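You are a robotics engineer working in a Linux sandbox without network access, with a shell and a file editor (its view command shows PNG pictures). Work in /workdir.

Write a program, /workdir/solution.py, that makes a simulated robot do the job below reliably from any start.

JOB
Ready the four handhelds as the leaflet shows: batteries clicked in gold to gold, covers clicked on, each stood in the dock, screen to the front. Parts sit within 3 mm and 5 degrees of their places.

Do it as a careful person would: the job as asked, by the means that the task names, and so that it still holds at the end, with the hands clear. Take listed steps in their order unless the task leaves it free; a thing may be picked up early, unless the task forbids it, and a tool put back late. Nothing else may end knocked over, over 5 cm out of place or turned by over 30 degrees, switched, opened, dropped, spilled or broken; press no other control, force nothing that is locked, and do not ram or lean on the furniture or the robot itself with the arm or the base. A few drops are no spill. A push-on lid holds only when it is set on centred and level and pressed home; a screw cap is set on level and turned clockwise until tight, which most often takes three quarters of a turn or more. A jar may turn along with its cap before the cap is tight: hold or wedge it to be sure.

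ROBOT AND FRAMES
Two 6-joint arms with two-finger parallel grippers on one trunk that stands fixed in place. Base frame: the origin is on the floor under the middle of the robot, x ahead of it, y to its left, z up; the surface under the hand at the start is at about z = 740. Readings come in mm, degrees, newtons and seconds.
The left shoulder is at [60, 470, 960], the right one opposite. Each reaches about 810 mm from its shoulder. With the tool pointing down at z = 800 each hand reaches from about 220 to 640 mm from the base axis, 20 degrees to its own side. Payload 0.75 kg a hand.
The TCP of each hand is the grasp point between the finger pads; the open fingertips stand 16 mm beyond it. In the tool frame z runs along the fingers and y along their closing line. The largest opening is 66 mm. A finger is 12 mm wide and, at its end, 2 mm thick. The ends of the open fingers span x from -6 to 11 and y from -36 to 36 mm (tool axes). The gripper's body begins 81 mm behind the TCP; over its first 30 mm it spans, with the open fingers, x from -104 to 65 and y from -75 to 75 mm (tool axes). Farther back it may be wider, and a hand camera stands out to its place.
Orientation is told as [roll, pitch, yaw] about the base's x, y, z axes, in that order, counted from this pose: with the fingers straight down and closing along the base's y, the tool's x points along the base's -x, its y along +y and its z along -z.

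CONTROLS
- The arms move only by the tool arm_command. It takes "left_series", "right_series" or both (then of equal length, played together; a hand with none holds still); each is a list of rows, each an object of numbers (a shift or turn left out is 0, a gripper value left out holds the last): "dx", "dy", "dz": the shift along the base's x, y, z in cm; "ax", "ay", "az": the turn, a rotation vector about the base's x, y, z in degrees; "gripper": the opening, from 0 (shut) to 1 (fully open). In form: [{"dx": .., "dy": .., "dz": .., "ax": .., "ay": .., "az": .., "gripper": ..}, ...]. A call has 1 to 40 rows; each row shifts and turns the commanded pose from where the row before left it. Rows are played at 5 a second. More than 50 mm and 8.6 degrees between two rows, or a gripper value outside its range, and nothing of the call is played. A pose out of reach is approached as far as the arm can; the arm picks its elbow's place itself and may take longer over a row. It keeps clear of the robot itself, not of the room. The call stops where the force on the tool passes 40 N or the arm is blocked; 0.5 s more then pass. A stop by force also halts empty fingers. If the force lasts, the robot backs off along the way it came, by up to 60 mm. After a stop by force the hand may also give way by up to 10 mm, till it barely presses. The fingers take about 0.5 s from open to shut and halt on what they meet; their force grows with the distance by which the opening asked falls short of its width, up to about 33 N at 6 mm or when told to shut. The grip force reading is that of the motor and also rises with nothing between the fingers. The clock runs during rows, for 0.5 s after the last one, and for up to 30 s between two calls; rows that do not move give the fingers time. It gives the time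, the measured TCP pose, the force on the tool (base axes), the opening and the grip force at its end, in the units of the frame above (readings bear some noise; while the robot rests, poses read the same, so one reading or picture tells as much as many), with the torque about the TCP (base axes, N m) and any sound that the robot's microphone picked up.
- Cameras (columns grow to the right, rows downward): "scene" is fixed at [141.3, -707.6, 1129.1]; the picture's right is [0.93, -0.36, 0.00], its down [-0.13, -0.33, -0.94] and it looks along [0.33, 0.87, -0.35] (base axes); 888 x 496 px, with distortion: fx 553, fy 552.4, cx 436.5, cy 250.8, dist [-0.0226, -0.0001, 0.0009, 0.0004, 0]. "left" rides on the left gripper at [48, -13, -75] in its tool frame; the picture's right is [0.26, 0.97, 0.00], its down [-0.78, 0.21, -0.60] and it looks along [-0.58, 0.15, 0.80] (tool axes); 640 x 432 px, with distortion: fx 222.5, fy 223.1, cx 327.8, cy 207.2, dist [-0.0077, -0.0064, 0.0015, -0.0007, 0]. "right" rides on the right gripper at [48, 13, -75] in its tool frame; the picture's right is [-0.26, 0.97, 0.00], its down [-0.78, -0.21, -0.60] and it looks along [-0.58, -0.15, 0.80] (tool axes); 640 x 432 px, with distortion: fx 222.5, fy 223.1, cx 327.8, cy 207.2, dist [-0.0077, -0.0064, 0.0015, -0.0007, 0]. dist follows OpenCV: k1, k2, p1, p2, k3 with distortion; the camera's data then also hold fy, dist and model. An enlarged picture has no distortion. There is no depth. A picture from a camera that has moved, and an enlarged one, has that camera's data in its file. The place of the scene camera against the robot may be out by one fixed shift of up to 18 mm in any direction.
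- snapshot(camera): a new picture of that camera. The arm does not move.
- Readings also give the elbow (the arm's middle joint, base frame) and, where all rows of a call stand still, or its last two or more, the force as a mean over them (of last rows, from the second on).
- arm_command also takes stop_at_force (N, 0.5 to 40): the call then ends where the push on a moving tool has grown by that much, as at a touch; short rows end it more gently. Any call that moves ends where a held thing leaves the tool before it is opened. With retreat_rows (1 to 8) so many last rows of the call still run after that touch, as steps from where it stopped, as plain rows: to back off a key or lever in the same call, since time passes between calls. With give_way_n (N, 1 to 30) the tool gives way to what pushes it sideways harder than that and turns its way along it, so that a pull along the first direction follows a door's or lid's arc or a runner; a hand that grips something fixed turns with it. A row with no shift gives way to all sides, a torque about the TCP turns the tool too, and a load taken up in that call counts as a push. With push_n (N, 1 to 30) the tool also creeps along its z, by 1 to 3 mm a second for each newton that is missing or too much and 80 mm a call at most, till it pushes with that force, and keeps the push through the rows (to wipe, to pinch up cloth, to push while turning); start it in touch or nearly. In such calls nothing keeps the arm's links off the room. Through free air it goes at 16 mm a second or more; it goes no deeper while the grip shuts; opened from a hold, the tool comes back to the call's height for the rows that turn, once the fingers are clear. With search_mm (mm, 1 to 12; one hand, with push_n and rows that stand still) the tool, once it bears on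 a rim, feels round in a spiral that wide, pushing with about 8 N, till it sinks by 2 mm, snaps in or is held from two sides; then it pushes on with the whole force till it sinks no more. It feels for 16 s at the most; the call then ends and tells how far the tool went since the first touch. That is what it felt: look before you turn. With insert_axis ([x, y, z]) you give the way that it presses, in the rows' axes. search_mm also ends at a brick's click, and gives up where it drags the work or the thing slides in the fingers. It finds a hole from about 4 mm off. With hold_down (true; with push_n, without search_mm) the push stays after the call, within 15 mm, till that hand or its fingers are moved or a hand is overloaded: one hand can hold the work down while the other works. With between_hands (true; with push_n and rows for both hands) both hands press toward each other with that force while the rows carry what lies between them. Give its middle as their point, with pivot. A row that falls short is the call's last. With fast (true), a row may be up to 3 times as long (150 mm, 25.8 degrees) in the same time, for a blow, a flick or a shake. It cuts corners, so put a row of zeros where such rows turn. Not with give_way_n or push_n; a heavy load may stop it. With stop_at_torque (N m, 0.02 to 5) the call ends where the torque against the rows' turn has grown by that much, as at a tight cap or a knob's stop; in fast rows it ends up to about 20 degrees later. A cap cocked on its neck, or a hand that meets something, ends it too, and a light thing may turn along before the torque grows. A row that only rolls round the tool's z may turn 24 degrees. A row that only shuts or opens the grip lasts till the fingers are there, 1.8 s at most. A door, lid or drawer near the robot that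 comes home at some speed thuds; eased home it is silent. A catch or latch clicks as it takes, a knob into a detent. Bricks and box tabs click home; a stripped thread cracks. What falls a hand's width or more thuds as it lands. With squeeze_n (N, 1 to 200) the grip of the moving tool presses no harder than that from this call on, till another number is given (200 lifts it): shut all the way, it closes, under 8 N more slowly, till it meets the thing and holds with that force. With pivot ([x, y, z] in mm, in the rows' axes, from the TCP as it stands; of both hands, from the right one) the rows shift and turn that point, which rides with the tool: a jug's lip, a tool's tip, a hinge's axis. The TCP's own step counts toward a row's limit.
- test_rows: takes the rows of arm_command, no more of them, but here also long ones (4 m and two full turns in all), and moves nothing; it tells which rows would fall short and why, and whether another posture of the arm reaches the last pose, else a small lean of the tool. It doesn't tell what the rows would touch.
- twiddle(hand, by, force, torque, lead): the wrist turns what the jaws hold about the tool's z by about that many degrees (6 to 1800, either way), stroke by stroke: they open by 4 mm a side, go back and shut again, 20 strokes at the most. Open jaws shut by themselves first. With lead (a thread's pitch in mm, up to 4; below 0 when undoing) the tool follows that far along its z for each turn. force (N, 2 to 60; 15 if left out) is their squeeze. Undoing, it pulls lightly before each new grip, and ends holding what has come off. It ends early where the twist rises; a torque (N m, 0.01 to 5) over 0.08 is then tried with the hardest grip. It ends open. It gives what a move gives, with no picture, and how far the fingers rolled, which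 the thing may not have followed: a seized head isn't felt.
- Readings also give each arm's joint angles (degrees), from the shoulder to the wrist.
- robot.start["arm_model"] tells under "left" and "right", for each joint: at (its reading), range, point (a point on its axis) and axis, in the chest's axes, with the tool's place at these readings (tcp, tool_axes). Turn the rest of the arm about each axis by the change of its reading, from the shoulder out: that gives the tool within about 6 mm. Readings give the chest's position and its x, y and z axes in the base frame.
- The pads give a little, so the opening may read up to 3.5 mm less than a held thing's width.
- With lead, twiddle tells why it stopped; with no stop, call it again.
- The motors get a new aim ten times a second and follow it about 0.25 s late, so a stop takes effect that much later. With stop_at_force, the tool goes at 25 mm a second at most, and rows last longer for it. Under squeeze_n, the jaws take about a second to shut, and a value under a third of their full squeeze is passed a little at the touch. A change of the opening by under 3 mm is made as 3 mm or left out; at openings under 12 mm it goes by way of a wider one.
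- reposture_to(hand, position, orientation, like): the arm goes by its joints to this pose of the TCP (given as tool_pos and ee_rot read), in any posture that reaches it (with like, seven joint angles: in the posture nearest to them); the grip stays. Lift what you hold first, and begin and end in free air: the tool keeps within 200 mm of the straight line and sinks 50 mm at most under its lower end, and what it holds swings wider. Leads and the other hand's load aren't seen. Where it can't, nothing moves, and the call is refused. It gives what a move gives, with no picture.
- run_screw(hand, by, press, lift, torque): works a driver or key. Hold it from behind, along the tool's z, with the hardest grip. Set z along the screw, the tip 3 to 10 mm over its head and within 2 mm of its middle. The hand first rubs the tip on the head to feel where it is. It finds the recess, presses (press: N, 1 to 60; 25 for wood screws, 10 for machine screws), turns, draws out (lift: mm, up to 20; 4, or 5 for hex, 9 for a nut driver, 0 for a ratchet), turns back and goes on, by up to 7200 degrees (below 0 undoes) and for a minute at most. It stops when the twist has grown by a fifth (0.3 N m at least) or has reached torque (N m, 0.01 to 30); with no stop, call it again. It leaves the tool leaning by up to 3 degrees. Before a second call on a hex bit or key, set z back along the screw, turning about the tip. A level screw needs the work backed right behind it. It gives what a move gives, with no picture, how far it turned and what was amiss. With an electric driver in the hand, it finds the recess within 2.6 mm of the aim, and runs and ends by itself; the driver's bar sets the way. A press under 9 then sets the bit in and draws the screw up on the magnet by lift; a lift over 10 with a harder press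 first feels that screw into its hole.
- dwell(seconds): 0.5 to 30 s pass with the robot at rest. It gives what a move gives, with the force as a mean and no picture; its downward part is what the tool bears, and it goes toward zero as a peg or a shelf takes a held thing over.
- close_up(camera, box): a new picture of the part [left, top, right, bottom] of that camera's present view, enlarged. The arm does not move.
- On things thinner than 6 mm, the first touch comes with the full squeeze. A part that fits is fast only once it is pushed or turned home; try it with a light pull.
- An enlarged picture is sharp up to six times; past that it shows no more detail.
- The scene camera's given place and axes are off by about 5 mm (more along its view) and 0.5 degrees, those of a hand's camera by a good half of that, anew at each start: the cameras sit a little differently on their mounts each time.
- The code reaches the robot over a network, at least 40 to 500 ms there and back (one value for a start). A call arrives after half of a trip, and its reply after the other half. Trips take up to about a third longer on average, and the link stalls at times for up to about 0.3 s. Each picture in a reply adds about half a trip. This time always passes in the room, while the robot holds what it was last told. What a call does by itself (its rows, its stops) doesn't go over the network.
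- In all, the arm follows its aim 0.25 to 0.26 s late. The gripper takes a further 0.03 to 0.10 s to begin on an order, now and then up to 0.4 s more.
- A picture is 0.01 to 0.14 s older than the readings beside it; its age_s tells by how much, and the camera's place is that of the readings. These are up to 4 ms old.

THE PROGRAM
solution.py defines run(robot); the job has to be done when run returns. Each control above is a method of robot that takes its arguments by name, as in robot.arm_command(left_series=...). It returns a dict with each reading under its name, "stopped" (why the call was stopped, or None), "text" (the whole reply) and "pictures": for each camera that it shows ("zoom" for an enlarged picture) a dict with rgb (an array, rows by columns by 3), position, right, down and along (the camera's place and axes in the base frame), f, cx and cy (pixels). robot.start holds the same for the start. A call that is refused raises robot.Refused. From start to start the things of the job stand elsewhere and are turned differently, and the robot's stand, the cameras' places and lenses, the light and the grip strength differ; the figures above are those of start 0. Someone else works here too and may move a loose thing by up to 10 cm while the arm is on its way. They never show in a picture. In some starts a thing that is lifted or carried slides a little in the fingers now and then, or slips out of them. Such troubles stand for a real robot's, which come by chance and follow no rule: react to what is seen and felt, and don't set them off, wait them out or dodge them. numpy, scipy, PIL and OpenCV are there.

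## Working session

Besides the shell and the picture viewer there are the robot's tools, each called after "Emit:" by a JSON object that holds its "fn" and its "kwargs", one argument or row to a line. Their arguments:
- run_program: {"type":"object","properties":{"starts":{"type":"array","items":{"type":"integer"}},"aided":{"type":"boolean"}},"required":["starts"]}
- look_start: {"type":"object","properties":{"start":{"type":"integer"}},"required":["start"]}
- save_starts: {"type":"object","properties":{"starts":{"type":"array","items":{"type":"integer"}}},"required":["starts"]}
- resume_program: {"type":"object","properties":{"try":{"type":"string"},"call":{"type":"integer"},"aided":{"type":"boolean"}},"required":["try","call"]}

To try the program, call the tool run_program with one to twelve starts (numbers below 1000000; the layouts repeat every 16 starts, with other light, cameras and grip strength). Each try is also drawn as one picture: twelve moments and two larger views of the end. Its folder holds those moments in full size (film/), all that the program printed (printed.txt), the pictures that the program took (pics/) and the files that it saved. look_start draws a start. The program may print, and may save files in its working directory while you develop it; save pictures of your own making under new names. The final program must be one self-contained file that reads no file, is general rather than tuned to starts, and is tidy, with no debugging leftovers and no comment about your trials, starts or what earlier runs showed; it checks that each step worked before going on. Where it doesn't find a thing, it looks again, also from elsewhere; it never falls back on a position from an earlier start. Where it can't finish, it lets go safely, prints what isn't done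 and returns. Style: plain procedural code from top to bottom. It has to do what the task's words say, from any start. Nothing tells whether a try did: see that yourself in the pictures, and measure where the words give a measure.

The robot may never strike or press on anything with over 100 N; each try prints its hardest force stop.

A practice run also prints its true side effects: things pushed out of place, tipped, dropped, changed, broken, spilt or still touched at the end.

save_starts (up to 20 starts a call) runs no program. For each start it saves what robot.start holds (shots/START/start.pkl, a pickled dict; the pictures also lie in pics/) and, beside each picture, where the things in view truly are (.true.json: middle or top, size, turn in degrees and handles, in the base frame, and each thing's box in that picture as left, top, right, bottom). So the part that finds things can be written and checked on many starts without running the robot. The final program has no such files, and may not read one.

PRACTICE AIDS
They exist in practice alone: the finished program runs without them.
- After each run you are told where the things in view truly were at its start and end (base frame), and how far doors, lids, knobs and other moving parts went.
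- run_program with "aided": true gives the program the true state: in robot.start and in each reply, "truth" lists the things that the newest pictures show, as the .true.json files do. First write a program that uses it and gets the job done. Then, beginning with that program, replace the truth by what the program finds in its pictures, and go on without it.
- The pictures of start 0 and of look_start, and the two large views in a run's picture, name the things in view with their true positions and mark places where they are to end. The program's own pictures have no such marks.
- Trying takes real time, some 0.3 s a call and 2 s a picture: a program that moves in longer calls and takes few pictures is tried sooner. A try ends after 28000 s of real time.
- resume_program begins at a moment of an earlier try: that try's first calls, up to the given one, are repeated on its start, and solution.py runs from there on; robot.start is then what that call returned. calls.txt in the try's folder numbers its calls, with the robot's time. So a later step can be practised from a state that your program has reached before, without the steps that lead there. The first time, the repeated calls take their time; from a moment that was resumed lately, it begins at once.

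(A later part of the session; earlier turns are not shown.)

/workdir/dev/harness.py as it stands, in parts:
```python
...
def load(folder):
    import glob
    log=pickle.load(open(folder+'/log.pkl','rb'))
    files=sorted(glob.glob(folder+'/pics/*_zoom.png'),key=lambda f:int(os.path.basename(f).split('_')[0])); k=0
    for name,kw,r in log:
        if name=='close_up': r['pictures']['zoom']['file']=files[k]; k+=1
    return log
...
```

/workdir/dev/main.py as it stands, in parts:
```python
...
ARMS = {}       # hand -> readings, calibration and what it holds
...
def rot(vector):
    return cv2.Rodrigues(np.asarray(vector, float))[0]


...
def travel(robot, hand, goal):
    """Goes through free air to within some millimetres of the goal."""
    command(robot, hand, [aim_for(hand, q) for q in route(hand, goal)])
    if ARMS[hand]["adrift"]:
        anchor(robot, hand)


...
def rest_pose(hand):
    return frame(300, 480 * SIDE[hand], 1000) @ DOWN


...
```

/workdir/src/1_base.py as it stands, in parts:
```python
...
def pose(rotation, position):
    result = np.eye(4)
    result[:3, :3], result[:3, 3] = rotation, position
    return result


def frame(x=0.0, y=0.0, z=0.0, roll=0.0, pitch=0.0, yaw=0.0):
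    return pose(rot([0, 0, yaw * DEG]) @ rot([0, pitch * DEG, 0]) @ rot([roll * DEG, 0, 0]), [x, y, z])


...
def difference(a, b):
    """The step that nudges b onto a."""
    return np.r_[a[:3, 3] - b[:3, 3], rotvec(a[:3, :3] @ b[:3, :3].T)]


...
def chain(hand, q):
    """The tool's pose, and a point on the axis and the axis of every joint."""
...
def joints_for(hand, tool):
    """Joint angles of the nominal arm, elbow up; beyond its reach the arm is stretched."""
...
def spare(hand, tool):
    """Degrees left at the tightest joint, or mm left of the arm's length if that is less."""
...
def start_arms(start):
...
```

```bash
cd /workdir && cat src/5_plan.py src/6_steps.py dev/harness.py solution.py dev/tr.sh dev/build.py
```

```text
# ---------------------------------------------------------------- planning grasps

HOVER = 45.0
TIP_DEPTH = {"battery": 1.0, "cover": -2.0, "handheld": -3.5}     # lowest fingertip, from the thing's middle
HALF_TURN = frame(yaw=180)


def opening_for(thing):
    return min(OPEN, SIZE[thing["kind"]][0] + 20)


def grasp_on(kind, along, lean, flip):
    """The tool in the thing's frame, closing across its width; a positive lean lifts the camera over it."""
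    tool = frame(0, along, yaw=-90 if flip else 90) @ frame(pitch=lean) @ DOWN @ frame(-3, 0, -11)
    return raised(tool, TIP_DEPTH[kind] - apply(tool, finger_sections(0, 1)[0])[:, 2].min())


def part_grasps(kind):
    """Grasps of a battery or cover, each with a cost for its lean and for being off the middle."""
    return [(grasp_on(kind, along, lean, flip), (lean / (13 if lean > 0 else 10)) ** 2 + abs(along) / 2)
            for along in (0, -12, 12) for lean in (0, -10, 10, -20, 20, -28, 30, -36) for flip in (False, True)]


def strain(hand, tool, thing, *near, back=UP):
    """A cost for having the open hand there: for joints near their limits and for tight gaps."""
    room = min(spare(hand, tool), spare(hand, shifted(tool, back * HOVER)) + 3)
    if room < 6:
        return np.inf
    points = apply(tool, hand_points(opening_for(thing)))
    fingers, body = points[:-len(BODY)], points[-len(BODY):]
    finger_gap, body_gap = clearance(fingers, obstacles(thing, *near)), clearance(body, obstacles(thing))
    if finger_gap < 2 or body_gap < 5:
        return np.inf
    return (max(0, 24 - room) ** 2 / 40 + max(0, 6 - finger_gap) + max(0, 20 - body_gap) / 3
            + max(0, 5 - clearance(body, leaflet_zone())) / 4)


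def strains(thing, at, grasps, *near):
    """The strain of every grasp for either hand, with the thing at this pose."""
    return np.array([[strain(hand, at @ grasp, thing, *near) + cost / 2 for grasp, cost in grasps] for hand in SIDE])


def cheapest(costs, grasps):
    row, column = np.unravel_index(costs.argmin(), costs.shape)
    return costs[row, column], list(SIDE)[row], grasps[column][0]


def seats(kind):
    return [SEAT[kind], SEAT[kind] @ HALF_TURN] if kind == "cover" else [SEAT[kind]]


def rests(kind, handheld):
    """Where a part can lie crosswise on a handheld, to be taken up afresh."""
    top = [raised(SEAT[part], SIZE[part][2] / 2) for part in handheld["parts"]] or [frame(0, -48, 10)]
    return [raised(top[-1], SIZE[kind][2] / 2) @ frame(yaw=turn) for turn in (-90, 90)]


def plan_part(kind):
    """The next move of a part, as hand, grasp, part, handheld and the place on it: its seat or a rest on the way."""
    grasps, parts = part_grasps(kind), things(kind)
    needy = [handheld for handheld in things("handheld") if kind not in handheld["parts"]]
    takes = [strains(part, part["pose"], grasps, part.get("on")) for part in parts]
    puts = [[(strains(parts[0], handheld["pose"] @ seat, grasps, handheld), handheld, seat) for seat in seats(kind)]
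            for handheld in needy]
    stops = [(strains(parts[0], handheld["pose"] @ rest, grasps, handheld), handheld, rest)
             for handheld in things("handheld") for rest in rests(kind, handheld)]
    moves = {}
    for (i, part), j in product(enumerate(parts), range(len(needy))):
        options = []
        for put, handheld, seat in puts[j]:
            cost, hand, grasp = cheapest(takes[i] + put, grasps)
            options.append((cost, (hand, grasp, part, handheld, seat)))
            for stop, other, rest in [] if part.get("on") else stops:
                cost, hand, grasp = cheapest(takes[i] + stop, grasps)
                cost += 0.5 * (stop + put).min() + 6 + 6 * (kind not in other["parts"]) + 50 * (other is handheld)
                options.append((cost, (hand, grasp, part, other, rest)))
        moves[i, j] = min(options, key=lambda option: option[0])
    count = min(len(parts), len(needy))
    pairs = min((list(zip(some, others)) for some in permutations(range(len(parts)), count)
                 for others in combinations(range(len(needy)), count)),
                key=lambda pairs: sum(min(moves[pair][0], 1000) for pair in pairs))
    cost, move = min((moves[pair] for pair in pairs), key=lambda option: option[0] - 100 * bool(option[1][2].get("on")))
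    if not np.isfinite(cost):
        raise Mishap(f"no {kind} can be brought to a handheld")
    return move


# ---------------------------------------------------------------- handling things

ON_TABLE = spread_of(5, 5, 3, 0.7, 0.7, 4)
NEARLY = spread_of(2, 2, 1.5, 0.5, 0.5, 1.5)
IN_FINGERS = spread_of(1.5, 3, 2.5, 5, 2, 2)
RIM = {"battery": 5.0, "cover": 9.0}      # how far above its seat a part rests that has missed it


def see(view, thing, spread):
    """Corrects the thing's pose from the view; tells whether it was found."""
    fit = locate(view, thing, thing["pose"], spread)
    if not fit["good"]:
        fit = locate(view, thing, thing["pose"], spread * 2.5)
    if fit["good"]:
        thing["pose"] = fit["pose"]
    return fit["good"]


def inspect(robot, hand, thing, spread, focus=None):
    """Looks at a thing, and at what the hand holds, and corrects their poses."""
    arm = ARMS[hand]
    held = [arm["held"]] if arm["held"] else []
    view = look_at(robot, hand, focus or boxes_of(thing)[0], *[boxes_of(load)[0] for load in held])
    for load in held:
        load["pose"] = tool_now(hand) @ inv(arm["grasp"])
        if not see(view, load, IN_FINGERS):
            raise Mishap(f"the {load['kind']} is not seen in the {hand} hand")
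        arm["grasp"] = inv(load["pose"]) @ tool_now(hand)
    if not any(thing is load for load in held) and not see(view, thing, spread):
        raise Mishap(f"the {thing['kind']} is not where it was")


def close_on(robot, hand, thing):
    set_grip(robot, hand, 0)
    arm = ARMS[hand]
    if abs(arm["width"] - SIZE[thing["kind"]][0] + 1) > 4:
        set_grip(robot, hand, opening_for(thing))
        raise Mishap(f"the {hand} hand did not get hold of the {thing['kind']}")
    arm.update(held=thing, grasp=inv(thing["pose"]) @ tool_now(hand))


def pick(robot, hand, thing, grasp):
    park(robot, OTHER[hand])
    set_grip(robot, hand, opening_for(thing))
    travel(robot, hand, raised(thing["pose"] @ grasp, HOVER))
    inspect(robot, hand, thing, ON_TABLE)
    approach(robot, hand, thing["pose"] @ grasp, UP, (30, 20))
    inspect(robot, hand, thing, NEARLY)
    approach(robot, hand, thing["pose"] @ grasp, UP, (12, 5, 0))
    close_on(robot, hand, thing)
    thing["from"], thing["on"] = thing["pose"], None
    back_off(robot, hand, UP * 28)
    inspect(robot, hand, thing, IN_FINGERS)


def release(robot, hand, back=UP):
    """Eases the push, opens and draws back."""
    arm = ARMS[hand]
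    back_off(robot, hand, -back)
    thing, arm["held"] = arm["held"], None
    set_grip(robot, hand, opening_for(thing))
    back_off(robot, hand, back * HOVER)


def bring(robot, hand, handheld, place, gap, tolerance):
    """Brings the held part over a place on the handheld, to within the gap; gives the tool's pose at the place."""
    arm = ARMS[hand]
    for spread, gaps in ((ON_TABLE, (18, 12, 7)), (NEARLY, (4, 2, 0))):
        inspect(robot, hand, handheld, spread)
        goal = handheld["pose"] @ place @ arm["grasp"]
        approach(robot, hand, raised(goal, gap), UP, gaps, tolerance if spread is NEARLY else np.inf)
    return goal


def fit_part(robot, hand, part, handheld, seat):
    """Lowers the part into its seat, anew if it lands on the rim, and presses it home."""
    arm, rim = ARMS[hand], RIM[part["kind"]]
    arm["clicked"] = False
    for _ in range(6):
        goal = bring(robot, hand, handheld, seat, rim + 2.5, 0.9)
        approach(robot, hand, goal, UP, (rim - 2, -1))
        print("   down", offset_from(hand, goal, UP), arm["force"])
        press(robot, hand, UP, 9)
        print("   touch", offset_from(hand, goal, UP), arm["force"])
        if arm["clicked"] or offset_from(hand, goal, UP)[0] < rim / 2:
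            break
        back_off(robot, hand, UP * 25)
    else:
        raise Mishap(f"the {part['kind']} does not go into its seat")
    press(robot, hand, UP, 30)
    release(robot, hand)
    forget(part)
    handheld["parts"].append(part["kind"])
    inspect(robot, hand, handheld, ON_TABLE)
    if not arm["clicked"]:
        press_home(robot, hand, handheld, arm["grasp"][:3, :3], seat)


def press_home(robot, hand, handheld, attitude, seat):
    """Presses on the middle of the topmost part with the shut fingertips."""
    top = raised(seat, SIZE[handheld["parts"][-1]][2] / 2)
    goal = handheld["pose"] @ top @ pose(attitude, [0, 0, 0]) @ frame(-3, 0, -16)
    set_grip(robot, hand, 0)
    approach(robot, hand, goal, UP, (22, 12, 5, 0))
    press(robot, hand, UP, 33)
    back_off(robot, hand, UP * (HOVER - 5))
    set_grip(robot, hand, OPEN)
    inspect(robot, hand, handheld, ON_TABLE)


def forget(thing):
    THINGS[:] = [other for other in THINGS if other is not thing]


def move_part(robot, kind):
    hand, grasp, part, handheld, place = plan_part(kind)
    pick(robot, hand, part, grasp)
    travel(robot, hand, raised(handheld["pose"] @ place @ ARMS[hand]["grasp"], 38))
    if any(angle(place, seat) < 1 for seat in seats(kind)):
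        fit_part(robot, hand, part, handheld, place)
    else:
        bring(robot, hand, handheld, place, 0, 3)
        release(robot, hand)
        part["on"] = handheld


"""development harness: logs calls, checkpoints state"""
import sys,pickle,copy,time,os,traceback
sys.path.insert(0,'/workdir/dev')
import numpy as np, cv2
import main as M
np.set_printoptions(precision=1,suppress=True,linewidth=220)
class Logged:
    def __init__(s,robot,n=0):
        s.robot=robot; s.start=robot.start; s.Refused=robot.Refused; s.log=[('start',{},strip(robot.start))]; s.n=n; s.truth=robot.start.get('truth'); s.last=robot.start
    def __getattr__(s,name):
        def call(**kw):
            r=getattr(s.robot,name)(**kw); s.n+=1; s.log.append((name,kw,strip(r)))
            if r.get('truth'): s.truth=r['truth']
            if 'left_tool_pos' in r: s.last=r
            extra=[l for l in r['text'].split('\n') if not l.startswith(('time','left_','right_','chest','left joints','right joints'))]
            if name!='close_up' and (extra or r.get('stopped')): print('   >>',s.n,r.get('stopped'),extra)
            return r
        return call
    def save(s): pickle.dump(s.log,open('log.pkl','wb'))
def strip(r):
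    r=dict(r); r['pictures']={k:{a:b for a,b in p.items() if a!='rgb'} for k,p in (r.get('pictures') or {}).items()}; return r
def load(folder):
    import glob
    log=pickle.load(open(folder+'/log.pkl','rb'))
    files=sorted(glob.glob(folder+'/pics/*_zoom.png'),key=lambda f:int(os.path.basename(f).split('_')[0])); k=0
    for name,kw,r in log:
        if name=='close_up': r['pictures']['zoom']['file']=files[k]; k+=1
    return log
def with_rgb(p): return dict(p,rgb=cv2.imread(p['file'])[...,::-1])
def draw(view,thing,at,img,col=(0,255,0),boxes=None,scale=1):
    model,own=M.model_of(thing)
    i,p,o=M.facing_edges(view,model,at,(boxes or [])+[(at@a,s) for a,s in own]); px=M.project(view,p)
    for (u,v),f in zip(px,M.lookup(view['free'],px)):
        if f: cv2.circle(img,(int(((u+.5)*scale-.5)*8),int(((v+.5)*scale-.5)*8)),8,col,-1,cv2.LINE_AA,3)
def rpy(T):
    from scipy.spatial.transform import Rotation
    return Rotation.from_matrix(T[:3,:3]).as_euler('xyz',degrees=True)
def show(T): return '%s %s'%(T[:3,3],rpy(T))

# ---- tracing
OUT=None; ROBOT=None; FITS=[]
def say(*a):
    import builtins; builtins.print(*a,file=OUT,flush=True)
def true_of(thing):
    NAME={'handheld':'handheld','battery':'battery','cover':'battery cover','dock':'charging dock'}
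    c=[x for x in ROBOT.truth or [] if x['name']==NAME[thing['kind']]]
    if not c: return ''
    c=min(c,key=lambda x:np.linalg.norm(np.array(x['centre'])-thing['pose'][:3,3])); return 'true %s yaw %s tilt %s'%(c['centre'],c['yaw'],c['tilt'])
def trace(robot):
    global OUT,ROBOT
    OUT=open('trace.txt','w'); ROBOT=robot; M.print=say; globals()['print']=say
    see0=M.see; look0=M.look
    def look(robot,hand,box):
        v=look0(robot,hand,box); v['n']=sum(x[0]=='close_up' for x in robot.log)-1; v['call']=robot.n; return v
    M.look=look
    def see(view,thing,spread,*a,**k):
        g=thing['pose']; last=[]; loc0=M.locate
        snap=copy.deepcopy((M.ARMS,M.THINGS,thing))
        def loc(*a,**k): f=loc0(*a,**k); last.append(f); return f
        M.locate=loc
        try: ok=see0(view,thing,spread,*a,**k)
        finally: M.locate=loc0
        d=M.inv(g)@last[-1]['pose']
        say('  see #%d'%view['call'],thing['kind'],thing['parts'],' '.join('%d/%.2f'%(f['count'],f['share']) for f in last),'moved',show(d),'at',show(thing['pose']),true_of(thing))
        FITS.append(dict(view={k:v for k,v in view.items() if k not in('image','free','sightings')},snap=snap,spread=spread,pose=last[-1]['pose'],ok=ok)); return ok
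    M.see=see
    app0=M.approach
    def app(robot,hand,goal,back,gaps,*a,**k):
        r=app0(robot,hand,goal,back,gaps,*a,**k); say('  approach',gaps,M.difference(M.tool_now(hand),M.shifted(goal,back*gaps[-1]))/np.repeat([1,M.DEG],3),'F',M.ARMS[hand]['force']); return r
    M.approach=app
    for name in ('move_part','move_handheld','pick','fit_part','release','press_home','hand_over','dock','recover','survey','set_down'):
        if hasattr(M,name): wrap(name)
def wrap(name):
    f=getattr(M,name)
    def g(robot,*a,**k):
        say('%s @%d t=%.0f'%(name,robot.n,robot.last['time']),*[x if isinstance(x,str) else x['kind']+str(x['pose'][:3,3]) if isinstance(x,dict) else show(x) if np.shape(x)==(4,4) else '' for x in a])
        if name in('move_part','move_handheld','recover'): pickle.dump((M.ARMS,M.THINGS),open('state%d.pkl'%robot.n,'wb'))
        return f(robot,*a,**k)
    setattr(M,name,g)
def restore(robot,folder,n):
    A,T=pickle.load(open('/workdir/%s/state%d.pkl'%(folder,n),'rb')); M.ARMS.update(A); M.THINGS[:]=T; robot.n=n
    if 'left_tool_pos' not in robot.last: robot.last=dict(robot.last,time=0)
def finish(robot):
    robot.save(); pickle.dump(FITS,open('fits.pkl','wb'))
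import sys; sys.path.insert(0,'/workdir/dev')
from harness import *
import harness as H
def run(robot):
    robot=Logged(robot); trace(robot)
    try:
        M.start_arms(robot.start)
        M.first_survey(M.take_views(robot,M.SURVEY))
        for t in M.THINGS: say(t['kind'],show(t['pose']),true_of(t))
        for kind in ('battery','cover'):
            while M.things(kind): M.move_part(robot,kind)
        pickle.dump((M.ARMS,M.THINGS),open('state%d.pkl'%robot.n,'wb'))
    except Exception: say(traceback.format_exc()); print('failed',robot.n)
    finally: finish(robot)
#!/bin/bash
# compact trace: tr.sh folder pattern
grep -E "${2:-.}" $1/trace.txt | sed 's/np.float64//g; s/  */ /g; s/\(\.[0-9]\)[0-9]\{3,\}/\1/g' | cut -c1-${3:-200}
import glob
src=''.join(open(f).read() for f in sorted(glob.glob('/workdir/src/[0-9]_*.py'))).rstrip()+'\n'
open('/workdir/dev/main.py','w').write(src); print(len(src.split('\n')),'lines')
```

```bash
cd /workdir && tail -n 22 runs/021_start1/trace.txt | cut -c1-230; echo ------; tail -n 45 runs/021_start9/trace.txt | cut -c1-230
```

```text
release @310 t=358 right
move_part @313 t=362 cover
pick @313 t=362 left cover[280.4 -22.4 780.5] [ 0.  -3.  12.5] [180.   0.  90.]
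  see #317 cover [] 100/0.64 101/0.65 moved [ 2.2 -0.8 -0.8] [ 1.  -0.2 -0.2] at [280.4 -22.4 780.5] [ -0.4  -0.3 171.2] true [277.0, -24.0, 779.0] yaw -9.0 tilt 0
Traceback (most recent call last):
  File "solution.py", line 11, in run
    while M.things(kind): M.move_part(robot,kind)
                          ~~~~~~~~~~~^^^^^^^^^^^^
  File "/workdir/dev/harness.py", line 78, in g
    return f(robot,*a,**k)
  File "/workdir/dev/main.py", line 1093, in move_part
    pick(robot, hand, part, grasp)
    ~~~~^^^^^^^^^^^^^^^^^^^^^^^^^^
  File "/workdir/dev/harness.py", line 78, in g
    return f(robot,*a,**k)
  File "/workdir/dev/main.py", line 1022, in pick
    inspect(robot, hand, thing, ON_TABLE)
    ~~~~~~~^^^^^^^^^^^^^^^^^^^^^^^^^^^^^^
  File "/workdir/dev/main.py", line 1006, in inspect
    raise Mishap(f"the {thing['kind']} is not where it was")
main.Mishap: the cover is not where it was

------
pick @102 t=189 left battery[380.3 354.2 747. ] [ 0.  -6.6 15.3] [180. -20.  90.]
  see #105 battery [] 110/0.95 moved [0.8 0.5 0.2] [ 0.1 -0.1  0.1] at [379.7 354.9 747.2] [ 0.1 -0.1 98.8] true [380.0, 355.0, 747.0] yaw 99.0 tilt 0
  approach (30, 20) [ 1.9 -0.2  2.6 -0.  -0.4  0.2] F [ 1.2 -1.8  1.6]
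  see #108 battery [] 110/0.95 moved [ 0.1  0.  -0.1] [0.1 0.  0. ] at [379.7 355.  747.2] [ 0.2 -0.  98.8] true [380.0, 355.0, 747.0] yaw 99.0 tilt 0
  approach (12, 5, 0) [ 1.  -0.  -0.7 -0.  -0.3 -0.1] F [-0.1 -0.4  2.4]
  see #114 battery [] 97/0.94 moved [-0.7 -0.1 -0.2] [0.7 0.1 0. ] at [376.5 355.5 770. ] [ 1.9 -0.3 98.6] true [377.0, 356.0, 770.0] yaw 99.0 tilt 1
fit_part @115 t=218 left battery[309.  -65.  806.8] handheld[303.7 -65.1 750. ] [ 0.  6. 12.] [0. 0. 0.]
  see #116 battery [] 104/1.00 moved [-0.2  0.2 -5.2] [-2.5  0.4 -0.2] at [308.7 -65.8 801.5] [ -2.5   0.3 -99.2] true [313.0, -64.0, 800.0] yaw -99.0 tilt 4
  see #116 handheld [] 97/1.00 moved [-1.2 -0.7  0.9] [ 0.1 -0.  -0.1] at [303.2 -63.9 750.9] [  0.1  -0.  -99.6] true [307.0, -63.0, 750.0] yaw -99.0 tilt 0
  approach (18, 12, 7) [-0.2  2.2 -3.5  0.7 -0.  -0.1] F [-3.5 10.3  2.1]
  see #120 battery [] 104/1.00 moved [ 0.  -0.1 -0.3] [-0.8  0.  -0.1] at [308.6 -63.4 773.3] [ -0.7   0.8 -99.7] true [312.0, -62.0, 772.0] yaw -99.0 tilt 1
  see #120 handheld [] 117/1.00 moved [ 0.1  0.1 -0.2] [-0.1 -0.1  0. ] at [303.3 -64.  750.7] [  0.   -0.1 -99.6] true [307.0, -63.0, 750.0] yaw -99.0 tilt 0
  approach (4, 2, 0) [ 1.1 -0.6  0.9 -0.4 -0.  -0. ] F [ 0.6 -1.6  0.7]
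  approach (3.0, -1) [ 1.1  1.5  3.2  0.3 -0.2 -0. ] F [-0.1  1.6  4.9]
   down (np.float64(2.2431182641985288), np.float64(1.8514626784644899)) [-0.1  1.6  4.9]
   press [-1.   2.7  7.4] [302.1 -62.1 784.3]
   press [-0.7  4.7  5.9] [302.1 -62.1 784.2]
   press [-0.9  4.2  6.4] [302.1 -62.1 784.1]
   press [-0.3  3.2  6.5] [302.1 -62.1 784.1]
   press [-1.5  3.4  7.5] [302.1 -62.1 784. ]
   press [-0.6  3.8  7.2] [302.1 -62.2 784. ]
   press [-0.8  3.5  6.8] [302.1 -62.2 784. ]
   press [-1.4  2.9  7.3] [302.1 -62.2 784. ]
   >> 139 None ["left hand out of reach, approached as far as the arm can: row 1 (row 1: the arm would meet the robot's body; short by 3.0 mm and 0.0 degrees)"]
Traceback (most recent call last):
  File "solution.py", line 11, in run
    while M.things(kind): M.move_part(robot,kind)
                          ~~~~~~~~~~~^^^^^^^^^^^^
  File "/workdir/dev/harness.py", line 78, in g
    return f(robot,*a,**k)
  File "/workdir/dev/main.py", line 1096, in move_part
    fit_part(robot, hand, part, handheld, place)
    ~~~~~~~~^^^^^^^^^^^^^^^^^^^^^^^^^^^^^^^^^^^^
  File "/workdir/dev/harness.py", line 78, in g
    return f(robot,*a,**k)
  File "/workdir/dev/main.py", line 1059, in fit_part
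    press(robot, hand, UP, 9)
    ~~~~~^^^^^^^^^^^^^^^^^^^^
  File "/workdir/dev/main.py", line 771, in press
    command(robot, hand, [arm["aim"] + solve(hand, shifted(tool_now(hand), -2.5 * back)) - arm["q"]])
    ~~~~~~~^^^^^^^^^^^^^^^^^^^^^^^^^^^^^^^^^^^^^^^^^^^^^^^^^^^^^^^^^^^^^^^^^^^^^^^^^^^^^^^^^^^^^^^^^^
  File "/workdir/dev/main.py", line 680, in command
    raise Mishap(f"the {hand} hand was stopped: {stopped}")
main.Mishap: the left hand was stopped: out of reach
```

```bash
cd /workdir && tail -n 70 runs/021_start5/trace.txt | cut -c1-200
```

```text
fit_part @229 t=279 right cover[ 334.9 -113.5  808.8] handheld[ 327.3 -109.9  751.5] [ 0.   6.  16.3] [0. 0. 0.]
  see #230 cover [] 138/0.96 moved [-0.   0.2  0.3] [0.1 0.3 0. ] at [ 334.5 -111.3  809.4] [  0.5   1.1 -94.7] true [329.0, -109.0, 808.0] yaw 85.0 tilt 1
  see #230 handheld ['battery'] 36/1.00 moved [ 0.2 -0.1  0. ] [-0.1 -0.   0.1] at [ 327.1 -110.   751.5] [  0.4   0.3 -94.1] true [322.0, -107.0, 750.0] yaw -94.0 tilt 0
  approach (18, 12, 7) [ 0.7 -0.4  0.8 -0.  -0.1  0. ] F [1.3 1.7 2.7]
  see #234 cover [] 143/0.99 moved [ 0.  -0.1 -0.1] [-0.2  0.  -0. ] at [ 333.3 -109.4  787.1] [  0.2   0.3 -94.1] true [328.0, -106.0, 786.0] yaw 86.0 tilt 0
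  see #234 handheld ['battery'] 65/1.00 moved [ 0.3 -0.1 -0.3] [ 0.1 -0.1 -0.1] at [ 327.  -110.3  751.2] [  0.5   0.2 -94.2] true [322.0, -107.0, 750.0] yaw -94.0 tilt 0
  approach (4, 2, 0) [ 0.5 -0.5 -0.1 -0.1 -0.   0.1] F [-4.1 -6.4  1.3]
  approach (7.0, -1) [ 1.4  0.7  8.5  0.2 -0.2 -0.1] F [-2.7 -2.8 14.5]
   down (np.float64(7.512465452026277), np.float64(1.5985690926512617)) [-2.7 -2.8 14.5]
   touch (np.float64(7.512465452026277), np.float64(1.5985690926512617)) [-2.7 -2.8 14.5]
  see #242 cover [] 141/0.99 moved [ 0.  -0.   0.1] [-0.4 -0.3  0. ] at [ 331.5 -110.8  794.5] [ -0.3  -0.4 -94.5] true [326.0, -108.0, 794.0] yaw 86.0 tilt 1
  see #242 handheld ['battery'] 54/0.90 moved [-1.1  0.5  0. ] [-0.2 -0.1 -0.1] at [ 327.5 -109.2  751.2] [  0.3   0.1 -94.3] true [322.0, -107.0, 750.0] yaw -94.0 tilt 0
  approach (18, 12, 7) [ 2.7  1.3  7.1  0.7 -0.6  0. ] F [-1.7 -0.4  1.2]
  see #246 cover [] 138/0.96 moved [-0.1  0.   0. ] [ 0.1  0.1 -0. ] at [ 335.8 -106.4  793.3] [  0.9   1.  -94.3] true [331.0, -104.0, 792.0] yaw 86.0 tilt 1
  see #246 handheld ['battery'] 61/1.00 moved [0.3 0.1 0.1] [ 0.2 -0.   0.1] at [ 327.6 -109.4  751.3] [  0.5   0.  -94.2] true [322.0, -107.0, 750.0] yaw -94.0 tilt 0
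  approach (4, 2, 0) [ 0.7 -0.5 -3.9  0.  -0.  -0.1] F [-1.6 -2.3  1.5]
  approach (7.0, -1) [ 1.5 -0.4  7.9  0.1 -0.2 -0.5] F [-4.8 -6.8 15.4]
   down (np.float64(6.909385585657674), np.float64(1.5358501367369408)) [-4.8 -6.8 15.4]
   touch (np.float64(6.909385585657674), np.float64(1.5358501367369408)) [-4.8 -6.8 15.4]
  see #257 cover [] 142/0.99 moved [ 0.1 -0.1 -0. ] [-0.6 -0.1  0.1] at [ 331.7 -111.9  791.4] [ -0.7  -0.9 -94.7] true [327.0, -109.0, 791.0] yaw 86.0 tilt 1
  see #257 handheld ['battery'] 55/1.00 moved [ 0.4 -0.4 -0.4] [ 0.  -0.  -0.2] at [ 327.2 -109.8  751. ] [  0.5   0.  -94.5] true [322.0, -107.0, 750.0] yaw -94.0 tilt 0
  approach (18, 12, 7) [ 1.2  1.1  5.9  0.6 -0.6  0.3] F [ 0.6  1.4 -0.3]
  see #261 cover [] 138/0.97 moved [-0.1  0.   0.1] [ 0.1 -0.  -0. ] at [ 333.9 -107.2  792.2] [  1.    0.6 -94.3] true [329.0, -105.0, 791.0] yaw 86.0 tilt 1
  see #261 handheld ['battery'] 64/1.00 moved [-0.1 -0.1  0.5] [ 0.1  0.  -0. ] at [ 327.1 -109.8  751.4] [  0.6   0.  -94.5] true [322.0, -107.0, 750.0] yaw -94.0 tilt 0
  approach (4, 2, 0) [ 0.3  0.5  1.3  0.1 -0.1 -0. ] F [-3.6 -6.1  1.7]
  approach (7.0, -1) [ 0.9  1.4  9.   0.5 -0.3 -0.2] F [-5.7 -5.4 18.9]
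   down (np.float64(7.975986845385933), np.float64(1.6550149453260263)) [-5.7 -5.4 18.9]
   touch (np.float64(7.975986845385933), np.float64(1.6550149453260263)) [-5.7 -5.4 18.9]
  see #268 cover [] 141/0.99 moved [ 0.  -0.   0.2] [-0.2 -0.6  0.1] at [ 331.4 -109.   795.5] [  0.2  -0.5 -94.7] true [326.0, -107.0, 794.0] yaw 86.0 tilt 1
  see #268 handheld ['battery'] 73/0.95 moved [-0.2  0.1  0.1] [-0.1 -0.1  0.1] at [ 327.2 -109.6  751.5] [  0.4  -0.1 -94.4] true [322.0, -107.0, 750.0] yaw -94.0 tilt 0
  approach (18, 12, 7) [ 1.   2.2  7.3  0.8 -0.6  0. ] F [0.9 2.  2.9]
  see #272 cover [] 136/0.95 moved [-0.  0.  0.] [-0.   0.1 -0.1] at [ 334.  -105.9  793.7] [  0.8   0.9 -94.4] true [329.0, -103.0, 793.0] yaw 86.0 tilt 1
  see #272 handheld ['battery'] 58/1.00 moved [ 0.2  0.3 -0.4] [ 0.2  0.  -0.1] at [ 327.4 -109.8  751.1] [  0.6  -0.1 -94.5] true [322.0, -107.0, 750.0] yaw -94.0 tilt 0
  approach (4, 2, 0) [ 0.4 -0.6 -0.1 -0.2  0.  -0.6] F [-2.4 -3.1  2. ]
  approach (7.0, -1) [ 1.4  1.9  9.5  0.6 -0.3 -0.3] F [-2.6 -2.4 16.7]
   down (np.float64(8.526148033624509), np.float64(2.3689303933269983)) [-2.6 -2.4 16.7]
   touch (np.float64(8.526148033624509), np.float64(2.3689303933269983)) [-2.6 -2.4 16.7]
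  see #281 cover [] 141/0.98 moved [0.  0.  0.2] [-0.3 -0.4  0.2] at [ 332.5 -109.5  795. ] [  0.1  -0.2 -94.4] true [327.0, -107.0, 794.0] yaw 86.0 tilt 1
  see #281 handheld ['battery'] 66/1.00 moved [-0.7  0.2  0. ] [-0.  -0.   0.2] at [ 327.7 -109.1  751.1] [  0.5  -0.1 -94.3] true [322.0, -106.0, 750.0] yaw -94.0 tilt 0
  approach (18, 12, 7) [ 3.2  1.2  5.8  0.5 -0.7 -0. ] F [ 1.1 -1.1  3. ]
  see #285 cover [] 137/0.96 moved [-0. -0. -0.] [-0.   0.1 -0.1] at [ 336.5 -106.4  791.8] [  1.1   0.7 -94.3] true [331.0, -104.0, 791.0] yaw 86.0 tilt 1
  see #285 handheld ['battery'] 65/1.00 moved [-0.1 -0.1  0.1] [ 0.  -0.  -0.2] at [ 327.6 -109.   751.3] [  0.6  -0.1 -94.5] true [322.0, -106.0, 750.0] yaw -94.0 tilt 0
  approach (4, 2, 0) [ 0.4  0.  -0.  -0.  -0.  -0.1] F [ 0.  -1.2  2.3]
  approach (7.0, -1) [ 2.   2.   9.8  0.6 -0.5 -0.1] F [-3.5 -5.3 17.7]
   down (np.float64(8.7662366466285), np.float64(2.816770705855366)) [-3.5 -5.3 17.7]
   touch (np.float64(8.7662366466285), np.float64(2.816770705855366)) [-3.5 -5.3 17.7]
  see #293 cover [] 141/0.99 moved [ 0.1 -0.   0.1] [-0.4 -0.2  0.1] at [ 332.5 -108.8  793.8] [ -0.1  -0.5 -94.4] true [328.0, -106.0, 793.0] yaw 86.0 tilt 1
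  see #293 handheld ['battery'] 67/1.00 moved [-0.5  0.2  0. ] [0.1 0.  0.2] at [ 327.8 -108.5  751.3] [  0.6  -0.1 -94.2] true [323.0, -106.0, 750.0] yaw -94.0 tilt 0
  approach (18, 12, 7) [ 1.6 -0.1  6.   0.4 -0.3  0.1] F [-1.3 -2.3  1.6]
  see #297 cover [] 135/0.96 moved [-0. -0. -0.] [-0.   0.1 -0.1] at [ 335.  -106.9  792.4] [  0.8   0.5 -94.2] true [330.0, -104.0, 791.0] yaw 86.0 tilt 1
  see #297 handheld ['battery'] 65/1.00 moved [ 0.1  0.2 -0.1] [-0.   0.  -0.2] at [ 328.  -108.6  751.2] [  0.6  -0.1 -94.4] true [323.0, -106.0, 750.0] yaw -94.0 tilt 0
  approach (4, 2, 0) [ 0.2 -0.7 -1.6 -0.1 -0.1 -0. ] F [ 0.7 -1.1  1.7]
  approach (7.0, -1) [ 1.1  0.9  7.3  0.4 -0.2  0.1] F [-2.3 -2.8 14.8]
   down (np.float64(6.268312955515967), np.float64(1.3943723983907788)) [-2.3 -2.8 14.8]
   touch (np.float64(6.268312955515967), np.float64(1.3943723983907788)) [-2.3 -2.8 14.8]
Traceback (most recent call last):
  File "solution.py", line 11, in run
    while M.things(kind): M.move_part(robot,kind)
                          ~~~~~~~~~~~^^^^^^^^^^^^
  File "/workdir/dev/harness.py", line 78, in g
    return f(robot,*a,**k)
  File "/workdir/dev/main.py", line 1096, in move_part
    fit_part(robot, hand, part, handheld, place)
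    ~~~~~~~~^^^^^^^^^^^^^^^^^^^^^^^^^^^^^^^^^^^^
  File "/workdir/dev/harness.py", line 78, in g
    return f(robot,*a,**k)
  File "/workdir/dev/main.py", line 1065, in fit_part
    raise Mishap(f"the {part['kind']} does not go into its seat")
main.Mishap: the cover does not go into its seat
```

```bash
cd /workdir && grep -h -E "^   (touch)" runs/021_*/trace.txt | sed 's/np.float64//g; s/\(\.[0-9]\)[0-9]\{3,\}/\1/g' | tr '\n' ';' | cut -c1-2500; echo; cat > /tmp/a.py <<'E'
import sys; sys.path.insert(0,'/workdir/dev')
from harness import *
log=load('/workdir/runs/021_start9')
for i in (125,130,139):
    n,kw,r=log[i]; print(i,n,kw); print(r['text'])
E
python3 /tmp/a.py; ls runs/021_start9 runs/021_start9/film | head -50
```

```text
   touch ((0.3), (0.7)) [-1.4  2.   9.7];   touch ((1.0), (0.3)) [-4.8  5.1  9.6];   touch ((1.4), (2.1)) [-1.7  5.6 10. ];   touch ((0.6), (0.9)) [-2.2 -2.9 11.9];   touch ((0.0), (2.3)) [-1.  -0.7 11.3];   touch ((0.5), (1.5)) [-4.8 -9.  10.6];   touch ((0.5), (4.4)) [ -5.1 -11.4   9.9];   touch ((1.9), (1.3)) [-1.8  4.6  9.2];   touch ((-0.3), (1.4)) [-0.9  3.  13.9];   touch ((0.6), (0.5)) [-2.4  3.6 11. ];   touch ((0.8), (1.2)) [-2.7 -5.1 10.3];   touch ((7.2), (2.0)) [-2.6 -5.7 17.2];   touch ((0.4), (1.4)) [ 0.5  0.9 11.9];   touch ((8.6), (1.6)) [ -4.7 -10.1  10.7];   touch ((0.4), (0.9)) [ -4.8 -10.   10.3];   touch ((7.7), (2.4)) [-2.5  6.  16.4];   touch ((6.7), (1.4)) [-1.1  1.5 17.3];   touch ((0.2), (0.7)) [-0.9  1.7  9.7];   touch ((6.5), (2.2)) [-4.4  3.8 24.7];   touch ((0.0), (0.2)) [-2.7  3.6 12.5];   touch ((0.3), (1.7)) [-1.3  2.  10.5];   touch ((1.4), (0.3)) [-4.6  5.7 10.8];   touch ((1.6), (2.7)) [-1.3  1.5  9.2];   touch ((5.1), (2.0)) [-4.3 -6.1 13.2];   touch ((4.6), (1.3)) [-2.5 -3.2  9.4];   touch ((0.9), (0.7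)) [-3.5 -4.9 10.2];   touch ((7.5), (1.5)) [-2.7 -2.8 14.5];   touch ((6.9), (1.5)) [-4.8 -6.8 15.4];   touch ((7.9), (1.6)) [-5.7 -5.4 18.9];   touch ((8.5), (2.3)) [-2.6 -2.4 16.7];   touch ((8.7), (2.8)) [-3.5 -5.3 17.7];   touch ((6.2), (1.3)) [-2.3 -2.8 14.8];   touch ((0.9), (0.7)) [1.3 0.8 9.5];   touch ((0.6), (0.5)) [-1.2  2.  10.5];

125 arm_command {'left_series': [{'dx': 0.01665358499904528, 'dy': 0.16347961123582308, 'dz': -0.13366406645994858, 'ax': 0.44945158227757437, 'ay': 0.03345382608188072, 'az': 0.09580944289209326}]}
time: 230.1
left_tool_pos: [308.5, -60.4, 791.7]
left_ee_rot: [-1.5, 23.4, 169.8]
left_force: [-3.2, 7.1, 1.5]
left_ft_torque: [-0.05, 0.03, -0.05]
left_grip_width: 34.9
left_finger_force: 28.6
left_joint angles: [72.0, 52.3, 0.0, 61.5, -25.2, 58.6, -106.1]
left_elbow: [145.0, 210.1, 1096.0]
right_tool_pos: [305.7, -477.0, 998.6]
right_ee_rot: [-1.6, -3.4, 2.6]
right_force: [-0.4, 0.5, 0.7]
right_ft_torque: [0.02, 0.03, 0.0]
right_grip_width: 66.0
right_finger_force: 0.0
right_joint angles: [-0.5, -22.5, 0.0, 124.4, -1.5, 74.6, -2.7]
right_elbow: [0.2, -469.9, 1260.1]
left joints allow a turn about the tool's z of: [70.0, -280.0]
chest position: [0.1, 0.2, 960.1]
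chest axes: [[1.0, 0.0, 0.0], [0.0, 1.0, 0.0], [0.0, 0.0, 1.0]]
130 arm_command {'left_series': [{'dx': -0.03451086823717446, 'dy': -0.038031142989987644, 'dz': -0.5050085096791577, 'ax': -0.09463746388539081, 'ay': 0.13218103149961133, 'az': 0.052213269024701664}]}
time: 236.4
left_tool_pos: [308.2, -59.9, 785.8]
left_ee_rot: [-1.8, 23.4, 169.4]
left_force: [-0.1, 1.6, 4.9]
left_ft_torque: [0.08, 0.35, -0.14]
left_grip_width: 34.9
left_finger_force: 28.7
left_joint angles: [72.0, 52.9, 0.0, 61.5, -25.4, 58.2, -106.0]
left_elbow: [145.2, 208.0, 1093.1]
right_tool_pos: [305.7, -477.0, 998.6]
right_ee_rot: [-1.6, -3.4, 2.6]
right_force: [0.7, 0.0, 0.0]
right_ft_torque: [0.01, -0.01, 0.0]
right_grip_width: 66.0
right_finger_force: 0.0
right_joint angles: [-0.5, -22.5, 0.0, 124.4, -1.5, 74.6, -2.7]
right_elbow: [0.2, -469.9, 1260.1]
left joints allow a turn about the tool's z of: [70.0, -280.0]
chest position: [0.1, 0.2, 960.1]
chest axes: [[1.0, 0.0, 0.0], [0.0, 1.0, 0.0], [0.0, 0.0, 1.0]]
139 arm_command {'left_series': [{'dx': -0.004086340438749403, 'dy': 0.009152259315006007, 'dz': -0.25167715922527806, 'ax': 0.007232524156373633, 'ay': 0.004203738073908244, 'az': -0.008558518449840876}]}
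time: 247.9
left_tool_pos: [308.2, -60.0, 785.4]
left_ee_rot: [-1.8, 23.3, 169.5]
left_force: [-0.7, 3.5, 7.1]
left_ft_torque: [-0.02, 0.87, -0.34]
left_grip_width: 34.9
left_finger_force: 28.8
left_joint angles: [72.0, 53.0, 0.0, 61.5, -25.3, 58.1, -106.1]
left_elbow: [145.2, 208.0, 1093.1]
left hand out of reach, approached as far as the arm can: row 1 (row 1: the arm would meet the robot's body; short by 3.0 mm and 0.0 degrees)
right_tool_pos: [305.7, -477.0, 998.6]
right_ee_rot: [-1.6, -3.4, 2.6]
right_force: [1.5, 0.5, 0.3]
right_ft_torque: [0.01, 0.02, 0.0]
right_grip_width: 66.0
right_finger_force: 0.0
right_joint angles: [-0.5, -22.5, 0.0, 124.4, -1.5, 74.6, -2.7]
right_elbow: [0.2, -469.9, 1260.1]
left joints allow a turn about the tool's z of: [70.0, -280.0]
chest position: [0.1, 0.2, 960.1]
chest axes: [[1.0, 0.0, 0.0], [0.0, 1.0, 0.0], [0.0, 0.0, 1.0]]
runs/021_start9:
calls.txt
film
film.png
fits.pkl
log.pkl
pics
printed.txt
solution.py
state102.pkl
state32.pkl
state68.pkl
trace.txt

runs/021_start9/film:
00_0s.png
01_20s.png
02_31s.png
03_50s.png
04_83s.png
05_96s.png
06_115s.png
07_128s.png
08_163s.png
09_199s.png
10_223s.png
11_248s.png
```

```bash
cd /workdir && cp solution.py dev/wrap_parts.py && cat > solution.py <<'E'
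import sys; sys.path.insert(0,'/workdir/dev')
from harness import *
import harness as H
def run(robot):
    M.start_arms(robot.start)
    M.travel(robot,'right',M.rest_pose('right'))
    M.travel(robot,'left',M.frame(420,150,900)@M.DOWN)
    rng=np.random.default_rng(1); out=[]
    q0=M.ARMS['left']['aim']
    while len(out)<500:
        lean=rng.uniform(0,100) if rng.random()<.5 else rng.uniform(0,40)
        az=rng.uniform(0,360)
        R=M.rot(np.array([np.cos(az*M.DEG),np.sin(az*M.DEG),0])*lean*M.DEG)
        T=M.pose(R,[rng.uniform(130,330),rng.uniform(-220,330),rng.uniform(750,1020)])@M.frame(yaw=rng.uniform(-180,180))@M.DOWN
        if M.spare('left',T)<6: continue
        q=M.joints_for('left',T)
        n=max(12,int(np.abs(q-q0).max()/M.DEG/6))
        qs=np.linspace(q0,q,min(n,40)+1)
        tools=[M.chain('left',x)[0] for x in qs]
        rows=[dict(zip(M.ROW_KEYS,map(float,M.difference(b,a)/np.repeat([10,M.DEG],3)))) for a,b in zip(tools,tools[1:])]
        try: r=robot.test_rows(left_series=rows)
        except robot.Refused as e: out.append((qs,'REFUSED '+str(e))); continue
        out.append((qs,r['text']))
    pickle.dump(out,open('body.pkl','wb'))
E
python3 dev/build.py
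```

```text
1101 lines
```

Emit:
{"fn": "run_program", "kwargs": {
  "starts": [0]
}}

```text
start 0: the program ran to its end; ended at 146 s after 504 calls; force stops 0; side effects: none; picture: runs/022_start0/film.png
truly, at the start (base frame, mm): charging dock middle [588.0, 170.0, 771.0], turned 107.0 degrees; handheld middle [389.0, 276.0, 750.0], turned -90.0 degrees; handheld middle [365.0, 189.0, 750.0], turned -98.0 degrees; handheld middle [373.0, 78.0, 750.0], turned -81.0 degrees; handheld middle [351.0, -26.0, 750.0], turned -80.0 degrees; battery middle [681.0, 438.0, 747.0], turned -147.0 degrees; battery cover middle [340.0, -123.0, 746.0], turned 48.0 degrees; battery middle [568.0, 600.0, 747.0], turned 7.0 degrees; battery cover middle [356.0, -265.0, 746.0], turned -53.0 degrees; battery middle [402.0, 398.0, 747.0], turned -84.0 degrees; battery cover middle [504.0, -151.0, 746.0], turned -159.0 degrees; battery middle [356.0, 622.0, 747.0], turned 168.0 degrees; battery cover middle [598.0, -190.0, 746.0], turned -91.0 degrees
truly, at the end (base frame, mm): charging dock middle [588.0, 170.0, 771.0], turned 107.0 degrees; handheld middle [389.0, 276.0, 750.0], turned -90.0 degrees; handheld middle [365.0, 189.0, 750.0], turned -98.0 degrees; handheld middle [373.0, 78.0, 750.0], turned -81.0 degrees; handheld middle [351.0, -26.0, 750.0], turned -80.0 degrees; battery middle [681.0, 438.0, 747.0], turned -147.0 degrees; battery cover middle [340.0, -123.0, 746.0], turned 48.0 degrees; battery middle [568.0, 600.0, 747.0], turned 7.0 degrees; battery cover middle [356.0, -265.0, 746.0], turned -53.0 degrees; battery middle [402.0, 398.0, 747.0], turned -84.0 degrees; battery cover middle [504.0, -151.0, 746.0], turned -159.0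 degrees; battery middle [356.0, 622.0, 747.0], turned 168.0 degrees; battery cover middle [598.0, -190.0, 746.0], turned -91.0 degrees; leaflet middle [861.0, 83.0, 873.0], turned -80.0 degrees
```

```bash
cd /workdir && cat > /tmp/a.py <<'E'
import sys; sys.path.insert(0,'/workdir/dev')
from harness import *
import re,collections
out=pickle.load(open('/workdir/runs/022_start0/body.pkl','rb'))
c=collections.Counter(re.sub(r'[\d.]+','#',t)[:170] for q,t in out)
for k,v in c.most_common(12): print(v,k)
print([t for q,t in out if 'body' in t][:3])
E
python3 /tmp/a.py
```

```text
392 every row is in reach
18 left hand would fall short: row #, #, # (row #: the arm would meet the robot's body; short by # mm and # degrees; no clear posture reaches the last pose from here)
15 left hand would fall short: row #, #, #, # (row #: the arm would meet the robot's body; short by # mm and # degrees; no clear posture reaches the last pose from here)
15 left hand would fall short: row # (row #: the arm would meet the robot's body; short by # mm and # degrees; no clear posture reaches the last pose from here; it does with
12 left hand would fall short: row #, # (row #: the arm would meet the robot's body; short by # mm and # degrees; no clear posture reaches the last pose from here)
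10 left hand would fall short: row #, #, #, #, # (row #: the arm would meet the robot's body; short by # mm and # degrees; no clear posture reaches the last pose from here)
7 left hand would fall short: row # (row #: the arm would meet the robot's body; short by # mm and # degrees; no clear posture reaches the last pose from here)
7 left hand would fall short: row #, #, #, #, #, # (row #: the arm would meet the robot's body; short by # mm and # degrees; no clear posture reaches the last pose from her
5 left hand would fall short: row #, #, # (row #: the arm would meet the robot's body; short by # mm and # degrees; no clear posture reaches the last pose from here; it doe
5 left hand would fall short: row #, # (row #: the arm would meet the robot's body; short by # mm and # degrees; no clear posture reaches the last pose from here; it does w
4 left hand would fall short: row #, #, #, #, #, #, #, # (row #: the arm would meet the robot's body; short by # mm and # degrees; no clear posture reaches the last pose fr
3 left hand would fall short: row #, #, #, #, #, #, # (row #: the arm would meet the robot's body; short by # mm and # degrees; no clear posture reaches the last pose from 
["left hand would fall short: row 9, 10, 11, 12 (row 9: the arm would meet the robot's body; short by 24.0 mm and 14.0 degrees; no clear posture reaches the last pose from here)", "left hand would fall short: row 16, 17, 18, 19 (row 16: the arm would meet the robot's body; short by 12.0 mm and 5.0 degrees; no clear posture reaches the last pose from here)", "left hand would fall short: row 15, 16, 17 (row 15: the arm would meet the robot's body; short by 15.0 mm and 3.0 degrees; no clear posture reaches the last pose from here)"]
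```

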